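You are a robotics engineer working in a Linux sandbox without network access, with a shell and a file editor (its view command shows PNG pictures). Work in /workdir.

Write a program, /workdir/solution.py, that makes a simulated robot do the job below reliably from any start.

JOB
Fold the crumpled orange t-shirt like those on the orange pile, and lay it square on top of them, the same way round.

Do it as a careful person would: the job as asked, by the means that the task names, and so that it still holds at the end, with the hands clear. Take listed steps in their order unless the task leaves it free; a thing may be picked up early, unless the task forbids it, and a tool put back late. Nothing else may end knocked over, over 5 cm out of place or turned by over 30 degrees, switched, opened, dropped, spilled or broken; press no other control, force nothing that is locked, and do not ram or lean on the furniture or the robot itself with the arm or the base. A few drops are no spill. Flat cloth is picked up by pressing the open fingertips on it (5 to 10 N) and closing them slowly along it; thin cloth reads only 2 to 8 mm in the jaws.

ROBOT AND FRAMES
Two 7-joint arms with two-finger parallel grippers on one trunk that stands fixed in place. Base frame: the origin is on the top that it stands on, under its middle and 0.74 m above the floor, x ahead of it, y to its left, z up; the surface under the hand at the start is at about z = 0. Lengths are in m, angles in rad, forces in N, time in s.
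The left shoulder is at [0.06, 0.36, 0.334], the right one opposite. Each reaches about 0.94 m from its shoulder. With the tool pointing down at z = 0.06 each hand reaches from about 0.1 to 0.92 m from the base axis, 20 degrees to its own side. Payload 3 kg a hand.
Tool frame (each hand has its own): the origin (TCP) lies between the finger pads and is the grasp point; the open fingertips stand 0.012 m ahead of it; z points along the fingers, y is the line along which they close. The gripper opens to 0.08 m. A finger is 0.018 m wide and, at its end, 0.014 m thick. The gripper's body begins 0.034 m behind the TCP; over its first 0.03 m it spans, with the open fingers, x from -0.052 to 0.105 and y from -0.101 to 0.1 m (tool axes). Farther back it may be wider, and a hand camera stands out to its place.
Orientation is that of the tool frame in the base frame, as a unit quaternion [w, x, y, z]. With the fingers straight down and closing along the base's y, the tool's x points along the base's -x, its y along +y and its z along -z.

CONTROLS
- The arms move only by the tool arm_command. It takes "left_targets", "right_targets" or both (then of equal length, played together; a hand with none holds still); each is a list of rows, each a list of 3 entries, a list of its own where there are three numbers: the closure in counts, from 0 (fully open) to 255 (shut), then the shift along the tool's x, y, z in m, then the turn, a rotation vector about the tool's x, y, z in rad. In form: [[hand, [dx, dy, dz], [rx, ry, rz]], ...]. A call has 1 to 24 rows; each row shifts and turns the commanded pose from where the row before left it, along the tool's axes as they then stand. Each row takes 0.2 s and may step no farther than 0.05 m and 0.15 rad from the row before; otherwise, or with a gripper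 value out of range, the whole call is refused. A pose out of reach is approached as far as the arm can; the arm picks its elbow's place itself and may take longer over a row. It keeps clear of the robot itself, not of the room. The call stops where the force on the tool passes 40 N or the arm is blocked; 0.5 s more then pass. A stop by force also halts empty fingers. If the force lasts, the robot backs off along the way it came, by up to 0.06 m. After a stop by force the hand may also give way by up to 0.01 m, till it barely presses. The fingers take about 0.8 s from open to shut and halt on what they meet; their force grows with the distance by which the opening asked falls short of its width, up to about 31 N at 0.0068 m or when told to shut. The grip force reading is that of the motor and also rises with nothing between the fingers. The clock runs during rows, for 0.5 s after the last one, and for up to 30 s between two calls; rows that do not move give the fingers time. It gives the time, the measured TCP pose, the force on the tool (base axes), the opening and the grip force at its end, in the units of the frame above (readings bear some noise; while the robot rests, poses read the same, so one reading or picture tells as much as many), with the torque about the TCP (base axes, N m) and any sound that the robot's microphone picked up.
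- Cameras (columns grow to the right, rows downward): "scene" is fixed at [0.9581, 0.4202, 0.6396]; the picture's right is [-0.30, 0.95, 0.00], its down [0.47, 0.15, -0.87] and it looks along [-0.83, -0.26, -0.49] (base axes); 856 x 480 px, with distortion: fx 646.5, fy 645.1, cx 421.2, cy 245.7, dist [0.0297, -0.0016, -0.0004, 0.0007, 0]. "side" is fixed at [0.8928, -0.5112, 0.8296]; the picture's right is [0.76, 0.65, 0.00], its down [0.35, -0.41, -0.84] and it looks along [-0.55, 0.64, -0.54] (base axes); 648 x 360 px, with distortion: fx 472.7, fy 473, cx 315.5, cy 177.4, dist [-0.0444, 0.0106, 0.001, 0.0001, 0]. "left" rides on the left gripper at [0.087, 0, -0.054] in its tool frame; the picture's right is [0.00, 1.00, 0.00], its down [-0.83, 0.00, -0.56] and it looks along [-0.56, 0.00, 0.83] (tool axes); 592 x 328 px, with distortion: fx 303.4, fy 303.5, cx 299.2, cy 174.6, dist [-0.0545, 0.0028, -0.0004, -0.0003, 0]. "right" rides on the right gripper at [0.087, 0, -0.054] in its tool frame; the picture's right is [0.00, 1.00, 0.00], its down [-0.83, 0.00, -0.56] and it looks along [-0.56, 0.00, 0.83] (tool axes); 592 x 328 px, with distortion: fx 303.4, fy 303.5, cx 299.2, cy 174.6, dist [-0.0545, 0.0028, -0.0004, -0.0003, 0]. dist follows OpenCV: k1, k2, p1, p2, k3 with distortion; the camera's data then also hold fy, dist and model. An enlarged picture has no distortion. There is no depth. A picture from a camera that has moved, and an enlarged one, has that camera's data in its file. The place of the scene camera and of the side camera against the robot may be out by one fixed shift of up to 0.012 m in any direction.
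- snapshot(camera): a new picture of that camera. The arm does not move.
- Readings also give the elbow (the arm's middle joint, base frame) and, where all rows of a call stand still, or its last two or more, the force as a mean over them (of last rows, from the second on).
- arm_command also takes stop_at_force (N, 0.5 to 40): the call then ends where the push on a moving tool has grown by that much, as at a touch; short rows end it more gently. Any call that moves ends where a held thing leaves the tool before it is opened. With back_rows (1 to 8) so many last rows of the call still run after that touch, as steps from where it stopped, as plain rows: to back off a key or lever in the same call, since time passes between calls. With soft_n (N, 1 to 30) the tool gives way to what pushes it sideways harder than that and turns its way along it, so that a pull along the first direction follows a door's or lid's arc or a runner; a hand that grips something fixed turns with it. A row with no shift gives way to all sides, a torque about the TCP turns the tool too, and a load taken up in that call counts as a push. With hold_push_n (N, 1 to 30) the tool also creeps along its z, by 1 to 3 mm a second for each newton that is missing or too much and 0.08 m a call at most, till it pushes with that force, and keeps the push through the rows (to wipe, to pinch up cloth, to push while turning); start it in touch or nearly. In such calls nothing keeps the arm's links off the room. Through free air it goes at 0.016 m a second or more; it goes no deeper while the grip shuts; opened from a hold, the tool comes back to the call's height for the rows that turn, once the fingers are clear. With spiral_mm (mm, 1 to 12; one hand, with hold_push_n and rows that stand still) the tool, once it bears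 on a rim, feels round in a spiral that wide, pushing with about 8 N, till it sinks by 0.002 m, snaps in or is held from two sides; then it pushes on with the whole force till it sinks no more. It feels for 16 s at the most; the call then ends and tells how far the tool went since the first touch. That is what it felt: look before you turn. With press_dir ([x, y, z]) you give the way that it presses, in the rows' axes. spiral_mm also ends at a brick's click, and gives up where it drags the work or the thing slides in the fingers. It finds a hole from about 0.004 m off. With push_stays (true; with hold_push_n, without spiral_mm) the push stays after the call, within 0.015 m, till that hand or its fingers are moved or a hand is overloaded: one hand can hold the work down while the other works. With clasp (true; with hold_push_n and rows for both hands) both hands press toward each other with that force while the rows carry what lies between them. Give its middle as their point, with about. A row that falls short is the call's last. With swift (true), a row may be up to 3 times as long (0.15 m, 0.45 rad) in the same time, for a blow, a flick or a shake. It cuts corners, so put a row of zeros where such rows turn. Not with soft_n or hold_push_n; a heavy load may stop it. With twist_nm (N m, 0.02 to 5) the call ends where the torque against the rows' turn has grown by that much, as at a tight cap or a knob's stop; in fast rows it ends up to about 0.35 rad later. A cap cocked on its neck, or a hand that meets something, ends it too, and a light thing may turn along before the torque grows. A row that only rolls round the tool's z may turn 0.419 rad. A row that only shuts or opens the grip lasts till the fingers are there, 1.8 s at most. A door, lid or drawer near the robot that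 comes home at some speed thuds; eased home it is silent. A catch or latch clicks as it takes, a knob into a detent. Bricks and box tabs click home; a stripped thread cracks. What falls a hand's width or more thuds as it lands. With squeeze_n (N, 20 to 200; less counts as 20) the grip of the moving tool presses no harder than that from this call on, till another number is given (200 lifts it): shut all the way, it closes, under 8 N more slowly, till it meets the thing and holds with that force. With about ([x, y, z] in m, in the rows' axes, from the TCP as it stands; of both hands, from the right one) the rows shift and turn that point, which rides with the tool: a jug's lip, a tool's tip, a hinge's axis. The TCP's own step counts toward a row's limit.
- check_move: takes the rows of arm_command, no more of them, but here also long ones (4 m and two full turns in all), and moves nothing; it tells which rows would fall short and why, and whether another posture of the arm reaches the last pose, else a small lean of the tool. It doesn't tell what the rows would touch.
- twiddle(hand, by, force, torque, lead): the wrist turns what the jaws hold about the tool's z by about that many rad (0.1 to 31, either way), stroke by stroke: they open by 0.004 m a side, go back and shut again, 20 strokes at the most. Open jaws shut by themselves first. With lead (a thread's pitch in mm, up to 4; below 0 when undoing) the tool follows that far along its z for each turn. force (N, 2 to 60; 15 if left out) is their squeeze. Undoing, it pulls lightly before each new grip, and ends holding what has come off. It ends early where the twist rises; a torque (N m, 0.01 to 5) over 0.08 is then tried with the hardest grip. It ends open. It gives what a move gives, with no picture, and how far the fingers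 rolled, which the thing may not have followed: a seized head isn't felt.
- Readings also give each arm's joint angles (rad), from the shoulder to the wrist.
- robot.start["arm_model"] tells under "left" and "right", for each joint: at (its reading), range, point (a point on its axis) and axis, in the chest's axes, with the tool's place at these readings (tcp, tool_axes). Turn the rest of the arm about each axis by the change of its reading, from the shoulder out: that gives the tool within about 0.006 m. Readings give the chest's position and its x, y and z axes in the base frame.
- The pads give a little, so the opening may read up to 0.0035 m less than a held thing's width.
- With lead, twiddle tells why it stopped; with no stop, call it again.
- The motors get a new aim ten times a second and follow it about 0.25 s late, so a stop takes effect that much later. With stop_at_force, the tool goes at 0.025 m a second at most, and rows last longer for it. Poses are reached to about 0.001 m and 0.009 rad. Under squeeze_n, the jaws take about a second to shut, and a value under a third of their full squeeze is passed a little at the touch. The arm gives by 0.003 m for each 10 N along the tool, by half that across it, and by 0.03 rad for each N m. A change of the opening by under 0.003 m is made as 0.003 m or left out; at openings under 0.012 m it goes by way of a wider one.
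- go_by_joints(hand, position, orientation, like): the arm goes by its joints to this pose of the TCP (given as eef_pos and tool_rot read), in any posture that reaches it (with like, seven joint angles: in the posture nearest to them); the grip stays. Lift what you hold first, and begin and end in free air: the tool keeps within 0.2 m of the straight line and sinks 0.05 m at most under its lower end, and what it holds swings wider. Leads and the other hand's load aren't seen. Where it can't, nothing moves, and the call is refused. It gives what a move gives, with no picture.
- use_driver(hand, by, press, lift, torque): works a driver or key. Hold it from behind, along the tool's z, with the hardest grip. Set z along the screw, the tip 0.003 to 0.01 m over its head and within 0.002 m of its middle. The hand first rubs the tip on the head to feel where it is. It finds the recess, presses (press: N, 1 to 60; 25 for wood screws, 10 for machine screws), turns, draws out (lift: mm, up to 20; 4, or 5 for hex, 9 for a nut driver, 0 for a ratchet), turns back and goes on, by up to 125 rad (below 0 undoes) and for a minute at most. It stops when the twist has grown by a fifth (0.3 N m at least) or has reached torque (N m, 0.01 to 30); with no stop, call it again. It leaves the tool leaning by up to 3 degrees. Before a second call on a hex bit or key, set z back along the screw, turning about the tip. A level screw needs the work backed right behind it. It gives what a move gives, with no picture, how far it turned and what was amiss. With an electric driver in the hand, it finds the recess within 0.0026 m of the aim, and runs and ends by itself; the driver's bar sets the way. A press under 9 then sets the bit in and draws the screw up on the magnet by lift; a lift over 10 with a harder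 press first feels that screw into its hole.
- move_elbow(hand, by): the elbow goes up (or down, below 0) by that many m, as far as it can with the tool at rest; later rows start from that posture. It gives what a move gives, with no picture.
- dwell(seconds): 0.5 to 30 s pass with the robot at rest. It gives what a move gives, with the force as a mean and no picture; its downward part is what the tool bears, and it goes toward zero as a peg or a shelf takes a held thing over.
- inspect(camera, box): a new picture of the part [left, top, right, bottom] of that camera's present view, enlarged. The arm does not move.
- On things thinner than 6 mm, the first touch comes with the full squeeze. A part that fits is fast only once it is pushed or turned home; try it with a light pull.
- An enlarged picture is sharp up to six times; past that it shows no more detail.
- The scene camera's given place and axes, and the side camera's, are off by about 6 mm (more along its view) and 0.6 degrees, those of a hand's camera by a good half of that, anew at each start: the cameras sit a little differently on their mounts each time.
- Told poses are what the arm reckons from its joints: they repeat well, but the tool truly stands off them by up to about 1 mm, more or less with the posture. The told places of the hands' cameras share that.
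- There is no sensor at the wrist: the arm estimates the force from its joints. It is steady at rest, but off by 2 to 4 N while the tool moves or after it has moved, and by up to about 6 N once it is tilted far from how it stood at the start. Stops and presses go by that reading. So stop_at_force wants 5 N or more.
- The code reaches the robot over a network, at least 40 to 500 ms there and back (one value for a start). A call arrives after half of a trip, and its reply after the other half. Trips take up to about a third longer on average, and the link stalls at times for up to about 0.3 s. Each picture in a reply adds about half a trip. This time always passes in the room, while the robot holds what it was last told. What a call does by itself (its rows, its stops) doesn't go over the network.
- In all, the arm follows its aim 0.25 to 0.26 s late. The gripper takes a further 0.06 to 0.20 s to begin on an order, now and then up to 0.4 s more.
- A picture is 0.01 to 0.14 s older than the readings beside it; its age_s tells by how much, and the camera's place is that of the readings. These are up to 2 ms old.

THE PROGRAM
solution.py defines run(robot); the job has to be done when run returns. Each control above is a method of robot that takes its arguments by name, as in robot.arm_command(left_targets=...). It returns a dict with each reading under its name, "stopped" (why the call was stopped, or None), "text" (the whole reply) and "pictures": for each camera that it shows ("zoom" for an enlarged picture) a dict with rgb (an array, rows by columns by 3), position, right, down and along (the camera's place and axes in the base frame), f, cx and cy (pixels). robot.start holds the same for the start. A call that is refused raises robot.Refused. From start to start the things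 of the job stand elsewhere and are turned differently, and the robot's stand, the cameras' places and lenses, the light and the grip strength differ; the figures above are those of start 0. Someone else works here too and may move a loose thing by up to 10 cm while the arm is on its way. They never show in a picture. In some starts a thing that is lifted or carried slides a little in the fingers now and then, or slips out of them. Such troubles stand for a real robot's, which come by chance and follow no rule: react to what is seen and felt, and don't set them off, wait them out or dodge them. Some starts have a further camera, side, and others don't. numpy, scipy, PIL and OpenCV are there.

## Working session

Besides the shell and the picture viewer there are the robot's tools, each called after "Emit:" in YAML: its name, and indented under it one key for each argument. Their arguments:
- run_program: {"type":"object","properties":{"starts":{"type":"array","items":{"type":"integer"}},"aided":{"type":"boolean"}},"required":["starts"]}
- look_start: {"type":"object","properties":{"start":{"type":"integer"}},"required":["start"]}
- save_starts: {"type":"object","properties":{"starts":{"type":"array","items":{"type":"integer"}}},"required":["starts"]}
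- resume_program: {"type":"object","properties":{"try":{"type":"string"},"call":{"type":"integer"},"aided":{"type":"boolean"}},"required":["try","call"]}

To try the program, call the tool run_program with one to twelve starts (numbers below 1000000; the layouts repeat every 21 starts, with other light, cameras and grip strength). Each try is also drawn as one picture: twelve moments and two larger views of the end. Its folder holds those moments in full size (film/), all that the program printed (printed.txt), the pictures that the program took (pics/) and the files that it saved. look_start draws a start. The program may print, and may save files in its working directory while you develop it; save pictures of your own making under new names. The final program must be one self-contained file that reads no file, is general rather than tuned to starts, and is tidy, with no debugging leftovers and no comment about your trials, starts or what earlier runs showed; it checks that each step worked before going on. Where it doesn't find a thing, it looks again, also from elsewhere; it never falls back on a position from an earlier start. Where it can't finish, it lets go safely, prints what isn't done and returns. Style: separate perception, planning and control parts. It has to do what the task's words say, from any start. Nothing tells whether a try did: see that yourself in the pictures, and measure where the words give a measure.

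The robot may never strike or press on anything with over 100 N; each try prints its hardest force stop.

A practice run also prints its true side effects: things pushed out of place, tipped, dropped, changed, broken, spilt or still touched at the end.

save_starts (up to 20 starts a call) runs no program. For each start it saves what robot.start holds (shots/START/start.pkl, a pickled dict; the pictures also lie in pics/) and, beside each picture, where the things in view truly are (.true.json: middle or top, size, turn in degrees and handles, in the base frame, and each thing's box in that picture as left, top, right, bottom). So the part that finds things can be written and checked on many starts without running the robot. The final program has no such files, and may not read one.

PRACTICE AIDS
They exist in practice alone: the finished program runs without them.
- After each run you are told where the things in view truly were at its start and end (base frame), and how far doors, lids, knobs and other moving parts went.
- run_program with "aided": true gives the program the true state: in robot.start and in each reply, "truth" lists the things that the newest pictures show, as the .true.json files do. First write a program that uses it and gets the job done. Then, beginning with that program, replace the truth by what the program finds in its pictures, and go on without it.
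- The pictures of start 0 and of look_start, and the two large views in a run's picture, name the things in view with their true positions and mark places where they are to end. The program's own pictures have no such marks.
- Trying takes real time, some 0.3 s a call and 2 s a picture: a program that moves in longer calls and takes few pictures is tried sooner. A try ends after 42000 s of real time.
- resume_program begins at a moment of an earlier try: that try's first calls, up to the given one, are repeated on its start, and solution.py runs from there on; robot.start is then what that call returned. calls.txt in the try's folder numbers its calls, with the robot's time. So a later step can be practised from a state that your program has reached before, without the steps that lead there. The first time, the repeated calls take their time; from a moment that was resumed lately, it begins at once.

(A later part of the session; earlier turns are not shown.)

View /workdir/pics/o.png

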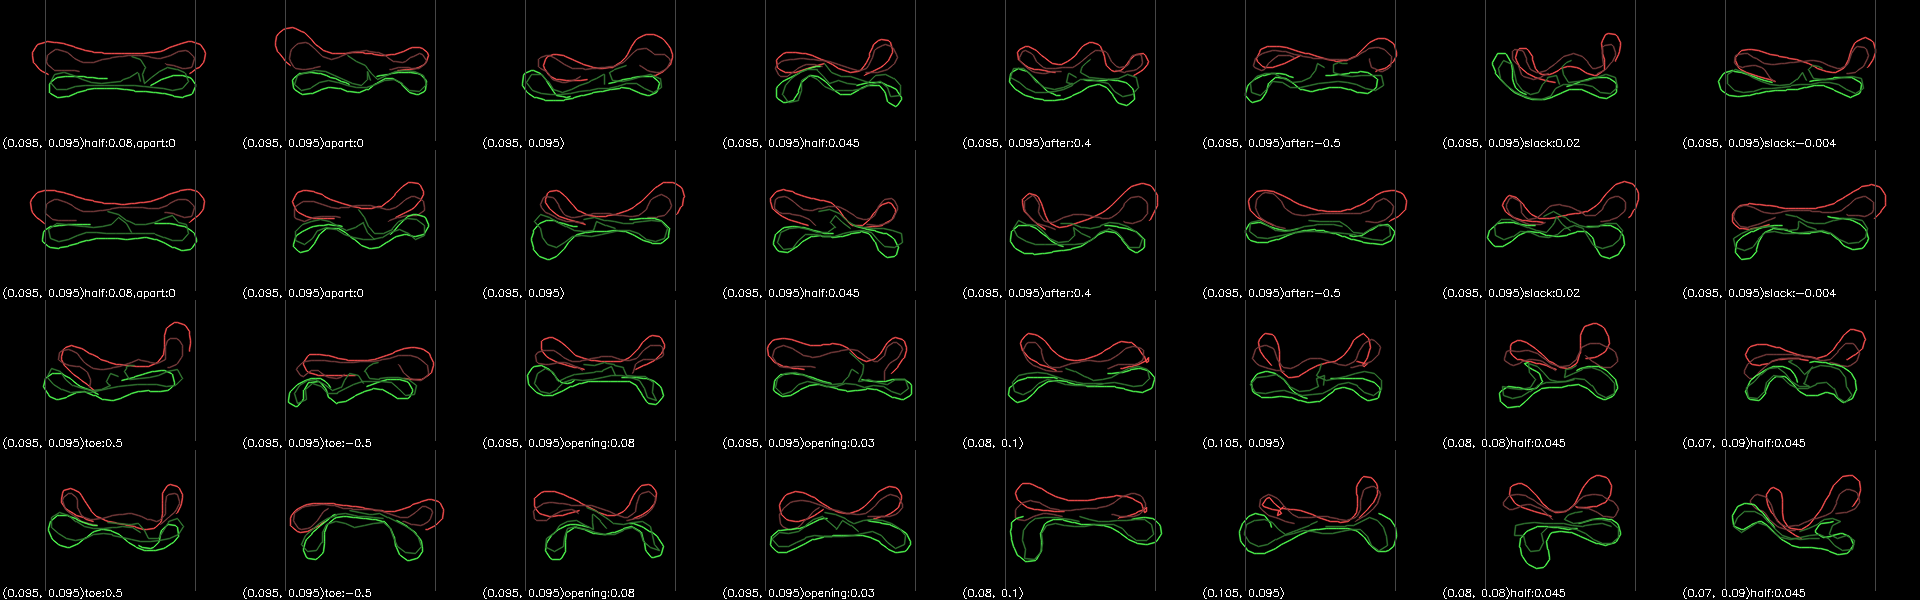

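```bash
cd /workdir; ls; ls dev src; wc -l src/*.py dev/*.py
```

```text
dev
local
pics
runs
shots
solution.py
src
start0
dev:
build.sh
clean.py
cloth.py
cur.py
debug.py
e1.py
e2.py
e3.py
e4.py
geo.py
h2.py
heaps
jit.py
k1.py
k2.py
k3.py
k4.py
k5.py
k6.py
k7.py
kin.py
lay2.py
lib0.py
mock.py
ov.py
probe8.py
runlocal.py
sheet.py
solution_009.py
study.py
t.py
tops.py
tp.py
x.py
x1.py

src:
a_head.py
b_percept.py
c_plan.py
d_control.py
e_job.py
    78 src/a_head.py
   310 src/b_percept.py
   526 src/c_plan.py
   114 src/d_control.py
   235 src/e_job.py
  1263 dev/clean.py
   175 dev/cloth.py
  1326 dev/cur.py
    63 dev/debug.py
    16 dev/e1.py
    25 dev/e2.py
    90 dev/e3.py
    53 dev/e4.py
    28 dev/geo.py
    25 dev/h2.py
   169 dev/jit.py
    24 dev/k1.py
    38 dev/k2.py
    32 dev/k3.py
    34 dev/k4.py
    21 dev/k5.py
    34 dev/k6.py
    31 dev/k7.py
    58 dev/kin.py
    13 dev/lay2.py
    55 dev/lib0.py
   223 dev/mock.py
    14 dev/ov.py
    35 dev/probe8.py
    19 dev/runlocal.py
     8 dev/sheet.py
  1326 dev/solution_009.py
    77 dev/study.py
    12 dev/t.py
    15 dev/tops.py
    35 dev/tp.py
  1382 dev/x.py
    56 dev/x1.py
  8038 total
```

```bash
cd /workdir; cat src/a_head.py src/b_percept.py
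```

```text
"""Fold a crumpled t-shirt like those on its pile and lay it on top of them.

The shirt is hung up until two far corners are in the hands, then laid down again and again
by a pair of its corners until it lies flat and face down. Its sides are folded in, its hem is
folded up to the collar, and the packet is turned over onto the pile.

Parts: perception (pictures to outlines), planning (outlines to routes of the hands),
control (routes to robot calls) and the job, which looks after every step.
"""
import itertools
from dataclasses import dataclass, field

import cv2
import numpy as np
from scipy import ndimage
from scipy.spatial.transform import Rotation

SIDES = ('left', 'right')
SIGN = {'left': 1.0, 'right': -1.0}
AHEAD = np.array([1.0, 0.0])
LEFTWARD = np.array([0.0, 1.0])

# Half of the shirt's pattern: across from its middle and up from its hem, in m.
PATTERN = {'hem': (0.175, 0.0), 'armpit': (0.175, 0.275), 'cuff': (0.214, 0.263),
           'sleeve': (0.268, 0.353), 'shoulder': (0.160, 0.428), 'neck': (0.056, 0.475),
           'neckline': (0.025, 0.456)}
LENGTH = PATTERN['neck'][1]
PRINT_CENTRE = np.array([0.0, 0.297])
PRINT_RADIUS = 0.043
PRINT_AREA = 0.0046


def unit(vector):
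    return vector / max(np.linalg.norm(vector), 1e-9)


def heading(vector):
    return np.arctan2(vector[1], vector[0])


def direction(angle):
    return np.stack([np.cos(angle), np.sin(angle)], -1)


def turned(points, angle):
    """Points of the plane, turned about the origin."""
    cos, sin = np.cos(angle), np.sin(angle)
    x, y = points[..., 0], points[..., 1]
    return np.stack([cos * x - sin * y, sin * x + cos * y], -1)


def wrapped(angle):
    return (angle + np.pi) % (2 * np.pi) - np.pi


def minimise(residuals, starts, probe, rounds):
    """Damped least squares from many starts at once. Gives the results and their costs.

    residuals maps (..., n) to (..., m); probe holds a small step for each of the n unknowns.
    """
    best, count = np.array(starts, float), len(probe)
    offsets = np.vstack([np.zeros(count), np.diag(probe)])
    for _ in range(rounds):
        values = residuals(best[:, None] + offsets)
        slope = values[:, 1:] - values[:, :1]
        curvature, gradient = slope @ slope.swapaxes(1, 2), slope @ values[:, 0, :, None]
        ridge = curvature.trace(axis1=1, axis2=2)[:, None, None] / count * np.eye(count)
        steps = [-share * np.linalg.solve(curvature + damping * ridge + 1e-12 * np.eye(count),
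                                          gradient)[..., 0] * probe
                 for damping, share in ((1e-5, 1.0), (1e-5, 0.4), (0.01, 1.0), (0.3, 1.0))]
        trials = best[:, None] + np.stack([np.zeros_like(best)] + steps, 1)
        costs = (residuals(trials) ** 2).sum(-1)
        best = trials[np.arange(len(best)), costs.argmin(1)]
        if (costs.min(1) > 0.98 * costs[:, 0]).all():
            break
    return best, costs.min(1)


# ======================================================================== perception

CELL = 0.002
TABLE_ORIGIN = np.array([0.07, -0.75])
TABLE_CELLS = np.moveaxis(np.indices((400, 790)), 0, -1) * CELL + TABLE_ORIGIN
CLOTH_HEIGHT = 0.005
PILE_HEIGHT = 0.04


def signed_distance(mask):
    """Distance of each cell from the mask's edge in m, below zero inside."""
    mask = mask.astype(np.uint8)
    inside, outside = (cv2.distanceTransform(m, cv2.DIST_L2, 5) for m in (mask, 1 - mask))
    return (np.minimum(outside, 1e3) - np.minimum(inside, 1e3) + mask - 0.5) * CELL


def pieces(mask, least):
    """The connected parts of a mask with at least so many square metres, largest first."""
    labels, _ = ndimage.label(mask)
    areas = np.bincount(labels.ravel())[1:] * CELL ** 2
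    return [labels == 1 + index for index in np.argsort(-areas) if areas[index] >= least]


class Region:
    """A connected area of a level plane, given as a mask of cells."""

    def __init__(self, mask, origin=TABLE_ORIGIN):
        self.mask, self.origin = mask, origin
        self.points = np.argwhere(mask) * CELL + origin
        self.area = len(self.points) * CELL ** 2
        self.centre = self.points.mean(0)
        contours = cv2.findContours(mask.astype(np.uint8), cv2.RETR_EXTERNAL, cv2.CHAIN_APPROX_NONE)[0]
        self.outline = max(contours, key=len)[:, 0, ::-1] * CELL + origin
        self._distance = signed_distance(mask)

    def distance(self, points):
        cells = np.moveaxis((np.asarray(points) - self.origin) / CELL, -1, 0)
        flat = ndimage.map_coordinates(self._distance, cells.reshape(2, -1), order=1, mode='nearest')
        return flat.reshape(cells.shape[1:])

    def samples(self, count):
        return self.outline[np.linspace(0, len(self.outline), count, endpoint=False).astype(int)]

    def inward(self, point, radius=0.04):
        """The way into the area from a point of its outline."""
        near = self.points[np.linalg.norm(self.points - point, axis=1) < radius]
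        return unit(near.mean(0) - point)

    def farthest(self, way):
        """The point of the outline that lies farthest along a way."""
        reach = self.outline @ way
        end = self.outline[reach > reach.max() - 0.006]
        return end[np.linalg.norm(end - end.mean(0), axis=1).argmin()]

    def reach(self, point, way, band):
        """How far the area reaches from a point along a way, as a mean over a band so wide to either side."""
        along, across = turned(self.points - point, -heading(way)).T
        lanes = [abs(across - lane) < CELL for lane in np.linspace(-band, band, 7)]
        return np.median([along[lane].max(initial=0.0) for lane in lanes])

    def corner_near(self, point, spread):
        """The corner of the outline that best matches an expected one, and its bluntness (0..1)."""
        size = round(0.025 / CELL)
        disc = cv2.getStructuringElement(cv2.MORPH_ELLIPSE, (2 * size + 1, 2 * size + 1))
        filled = cv2.filter2D(self.mask.astype(np.float32), -1, disc / disc.sum())
        blunt = 2 * filled[tuple(np.round((self.outline - self.origin) / CELL).astype(int).T)]
        best = np.argmin(blunt + 0.2 * (np.linalg.norm(self.outline - point, axis=1) / spread) ** 2)
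        return self.outline[best], blunt[best]


def pattern_region():
    half = np.array(list(PATTERN.values()))
    origin = np.array([-0.6, -0.4])
    polygon = (np.vstack([half, half[::-1] * [-1, 1]]) - origin) / CELL
    mask = np.zeros((600, 640), np.uint8)
    cv2.fillPoly(mask, [np.round(polygon[:, ::-1]).astype(np.int32)], 1)
    return Region(mask > 0, origin)


SHIRT = pattern_region()


def project(picture, points):
    """Pixels of points of the base frame; those behind or far beside the camera lie outside."""
    offset = points - picture['position']
    depth = np.maximum(offset @ picture['along'], 1e-6)
    plane = np.stack([offset @ picture['right'], offset @ picture['down']], -1) / depth[..., None]
    radius2 = (plane ** 2).sum(-1, keepdims=True)
    k1, k2 = picture['dist'][:2]
    pixels = picture['f'] * plane * (1 + k1 * radius2 + k2 * radius2 ** 2) + [picture['cx'], picture['cy']]
    return np.where(radius2 < 2.0, pixels, -1e3).astype(np.float32)


def classify(picture):
    """Masks of a hand camera's picture: orange, the print's teal, the table's grey, and clear of the fingers."""
    rgb = cv2.GaussianBlur(picture['rgb'], (0, 0), 0.7) + 2.0
    pale = (rgb.min(-1) > 0.6 * rgb.max(-1)) & (rgb.max(-1) > 50)
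    rgb /= np.median(rgb[pale], axis=0) if pale.any() else 160.0
    red, green, blue = np.moveaxis(rgb, -1, 0)
    orange = (red > 1.42 * green) & (red > 1.9 * blue) & (green > 1.3 * blue) & (red > 0.22)
    teal = (blue > 1.2 * red) & (green > 1.15 * red) & (abs(blue / green - 1.08) < 0.16) & (green > 0.2)
    grey = (rgb.min(-1) > 0.85 * rgb.max(-1)) & (green > 0.4)
    rows, columns = np.indices(orange.shape)
    fingers = ((rows - picture['cy'] > 0.30 * picture['f'])
               & (abs(columns - picture['cx']) > 0.26 * picture['f']))
    return np.dstack([orange, teal, grey, ~fingers]).astype(np.float32)


class View:
    """What the hand cameras see of the table, drawn onto level planes."""
    ORANGE, TEAL, GREY, CLEAR = range(4)

    def __init__(self, pictures):
        self.cameras = [(picture, classify(picture)) for picture in pictures]

    def plane(self, height, colours):
        """Masks of some colours at a height. An edge lies midway between the cameras' edges."""
        points = np.dstack([TABLE_CELLS, np.full(TABLE_CELLS.shape[:2], height)])
        votes = 0.0
        for picture, masks in self.cameras:
            drawn = cv2.remap(masks, project(picture, points), None, cv2.INTER_LINEAR) > 0.5
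            trust = np.clip(-signed_distance(drawn[..., self.CLEAR]), 0, 0.03)
            votes += trust * np.clip([signed_distance(drawn[..., colour]) for colour in colours], -0.015, 0.015)
        return votes < 0

    def table(self):
        top = self.plane(0.0, (self.ORANGE, self.GREY)).any(0)
        top = ndimage.binary_opening(ndimage.binary_closing(top, iterations=4), iterations=8)
        return Region(ndimage.binary_fill_holes(pieces(top, least=0)[0]))

    def garments(self, height):
        """The orange things at a height, largest first, each with the teal points of its print."""
        orange, teal = self.plane(height, (self.ORANGE, self.TEAL))
        found = []
        for mask in pieces(ndimage.binary_opening(orange), least=0.006):
            hull = cv2.convexHull(np.argwhere(mask)[:, ::-1].astype(np.int32))
            inside = cv2.fillConvexPoly(np.zeros(mask.shape, np.uint8), hull, 1) > 0
            printed = ndimage.binary_opening(teal & inside)
            mask = ndimage.binary_fill_holes(mask | inside & (signed_distance(printed) < 0.03))
            found.append((Region(mask), TABLE_CELLS[printed & (printed.sum() * CELL ** 2 > 0.0003)]))
        return found


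@dataclass
class Box:
    """A rectangle of the plane: its middle, the heading of its length, its length and width."""
    centre: np.ndarray
    angle: float
    size: np.ndarray

    @classmethod
    def around(cls, points, angle, trim=0.0):
        """The rectangle at a heading round points; trim is the share that may stick out at each edge."""
        low, high = np.quantile(turned(points, -angle), [trim, 1 - trim], axis=0)
        return cls(turned((low + high) / 2, angle), angle, (high - low) / (1 - 2 * trim))

    def point(self, along, across):
        return self.centre + turned(np.array([along, across]), self.angle)

    def distance(self, points):
        excess = abs(turned(points - self.centre, -self.angle)) - self.size / 2
        return np.linalg.norm(np.maximum(excess, 0), axis=-1) + np.minimum(excess.max(-1), 0)


def square_heading(points, near):
    """The heading, within 45 degrees of a given one, of the smallest rectangle round points."""
    angle = np.radians(cv2.minAreaRect(points.astype(np.float32))[2])
    return near + wrapped(4 * (angle - near)) / 4


def find_pile(view):
    """The pile's top, headed from the collar to the fold, and the middle of its print; or None."""
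    footprint = np.any([region.mask for region, _ in view.garments(CLOTH_HEIGHT)], axis=0)
    for region, teal in view.garments(PILE_HEIGHT):
        points = TABLE_CELLS[region.mask & footprint]
        if len(teal) * CELL ** 2 < 0.001 or len(points) * CELL ** 2 < 0.03:
            continue
        box = Box.around(points, square_heading(points, heading(teal.mean(0) - points.mean(0))))
        if (abs(box.size - [LENGTH / 2, 0.22]) < 0.045).all() and region.area > 0.8 * box.size.prod():
            return box, teal.mean(0)
    return None


def find_shirt(view, pile):
    """The cloth that lies beside the pile and the teal points of its print; or None."""
    beside = pile.distance(TABLE_CELLS) > 0.03
    found = []
    for region, teal in view.garments(CLOTH_HEIGHT):
        if pile.distance(region.points).min() > 0:
            found.append((region, teal))
        else:
            found += [(Region(mask), teal[pile.distance(teal) > 0.03])
                      for mask in pieces(region.mask & beside, least=0.004)]
    return max(found, key=lambda item: item[0].area, default=None)


def unpack(lie):
    """A lie is the pattern's pose (x, y, turn), the line along which a part is turned over (angle,
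    offset), and how that part lies off its mirror image (loss into the crease, slip along it, twist).
    """
    x, y, turn, angle, offset, loss, slip, twist = np.moveaxis(lie[..., None], -2, 0)
    normal = direction(angle)
    pivot = SHIRT.centre + normal * (offset - normal @ SHIRT.centre)[..., None]
    return np.stack([x, y], -1), turn, angle, pivot, np.stack([loss, slip], -1), twist


def creased(lie, points):
    """Where points of the pattern lie on the table."""
    origin, turn, angle, pivot, shift, twist = unpack(lie)
    lower = turned(points - pivot, -angle)
    upper = np.minimum(turned(lower - shift, twist) * [-1, 1], [0, np.inf])
    return origin + turned(pivot + turned(np.where(lower[..., :1] > 0, upper, lower), angle), turn)


def layers(lie, points):
    """The points of the pattern's plane in both layers at points of the table, and how far past the crease."""
    origin, turn, angle, pivot, shift, twist = unpack(lie)
    lower = turned(points - origin, -turn)
    local = turned(lower - pivot, -angle)
    return lower, pivot + turned(turned(local * [-1, 1], -twist) + shift, angle), local[..., 0]


def outline_errors(lie, region, count=110):
    """How far the seen outline is from the lie's, and how far the lie's sticks out of the seen one."""
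    lower, upper, beyond = layers(lie, region.samples(count))
    seen = np.maximum(np.minimum(SHIRT.distance(lower), SHIRT.distance(upper)), beyond)
    return np.concatenate([seen, np.maximum(region.distance(creased(lie, SHIRT.samples(count))), 0)], -1)


def fit_lie(region, teal, creases):
    """The lie that best explains an outline and its print, from creases given as (angle, offset)."""
    def residuals(lie):
        errors = outline_errors(lie, region) / 0.006
        parts = [errors / (1 + errors ** 2) ** 0.25, (lie[..., 5:] - [0.03, 0, 0]) / [0.03, 0.02, 0.08],
                 np.minimum(lie[..., 5:6], 0) / 0.002]
        if len(teal):
            off = np.linalg.norm(creased(lie, PRINT_CENTRE[None]) - teal.mean(0), axis=-1)
            parts.append(np.maximum(off - leeway, 0) / 0.005)
        return np.concatenate(parts, -1)

    leeway = 0.01 + PRINT_RADIUS * max(1 - len(teal) * CELL ** 2 / PRINT_AREA, 0)
    starts = np.array([(0, 0, turn, *crease, 0.04, 0, 0) for crease in creases
                       for turn in np.arange(24) * np.pi / 12])
    starts[:, :2] = region.samples(60).mean(0) - creased(starts, SHIRT.samples(60)).mean(1)
    starts = starts[np.argsort((residuals(starts) ** 2).sum(-1))[:64]]
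    lies, costs = minimise(residuals, starts, np.array([1, 1, 4, 4, 1, 1, 1, 4]) * 1e-3, rounds=16)
    return lies[costs.argmin()]


@dataclass
class Corner:
    """A corner of the shirt: where it is, the way into the cloth, and the doubt (0 and up) that it can be taken."""
    point: np.ndarray
    inward: np.ndarray
    doubt: float


class Shirt:
    """The shirt as it lies: its pattern fitted to its outline, open or with one crease."""
    NO_CREASE = [(0.0, 1.0)]
    CREASES = [(angle, SHIRT.centre @ direction(angle) + offset)
               for angle in np.linspace(0, np.pi, 13) for offset in np.arange(-0.18, 0.2, 0.04)]

    def __init__(self, region, teal):
        self.region = region
        self.lie = fit_lie(region, teal, self.NO_CREASE)
        self.open = self._misfit() < 0.016
        if not self.open:
            self.lie = fit_lie(region, teal, self.CREASES)
        self.misfit = self._misfit()
        self.left = self._left_sign(teal)

    def _misfit(self):
        return abs(outline_errors(self.lie, self.region)).mean()

    def point(self, across, up):
        return creased(self.lie, np.array([[across, up]]))[0]

    @property
    def up(self):
        return unit(self.point(0, 0.1) - self.point(0, 0))

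    def unevenness(self):
        """How far the outline is off the pattern's along the hem and the neck, and half of that elsewhere."""
        samples = SHIRT.samples(200)
        weights = np.where(abs(samples[:, 0]) < 0.12, 1.0, 0.4)
        return (weights * abs(self.region.distance(creased(self.lie, samples)))).max()

    def _mixed(self, points):
        """Whether two distant parts of the pattern lie on each other at or next to these points."""
        lower, upper, _ = layers(self.lie, points)
        return ((np.maximum(SHIRT.distance(lower), SHIRT.distance(upper)) < 0.005)
                & (np.linalg.norm(lower - upper, axis=-1) > 0.11))

    def _left_sign(self, teal):
        """The sign of the pattern's across on the wearer's left; 0 where the print would be covered."""
        ring = PRINT_CENTRE + PRINT_RADIUS * direction(np.arange(12) * np.pi / 6)
        shown = len(teal) > 0
        if not shown and self._mixed(creased(self.lie, ring)).mean() > 0.5:
            return 0
        turned_over = PRINT_CENTRE @ direction(self.lie[3]) > self.lie[4] + self.lie[5] / 2
        return 1 if shown != turned_over else -1

    def corner(self, name, sign):
        expected = self.point(*(np.array(PATTERN[name]) * [sign, 1]))
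        point, blunt = self.region.corner_near(expected, spread=0.035)
        inward = self.region.inward(point)
        under_fingers = point + turned(inward * 0.025, np.array([-0.5, 0.0, 0.5]))
        doubt = (np.linalg.norm(point - expected) / 0.035) ** 2 + (max(blunt - 0.55, 0) / 0.15) ** 2
        return Corner(point, inward, doubt + 8 * self._mixed(np.vstack([expected, under_fingers])).sum())
```

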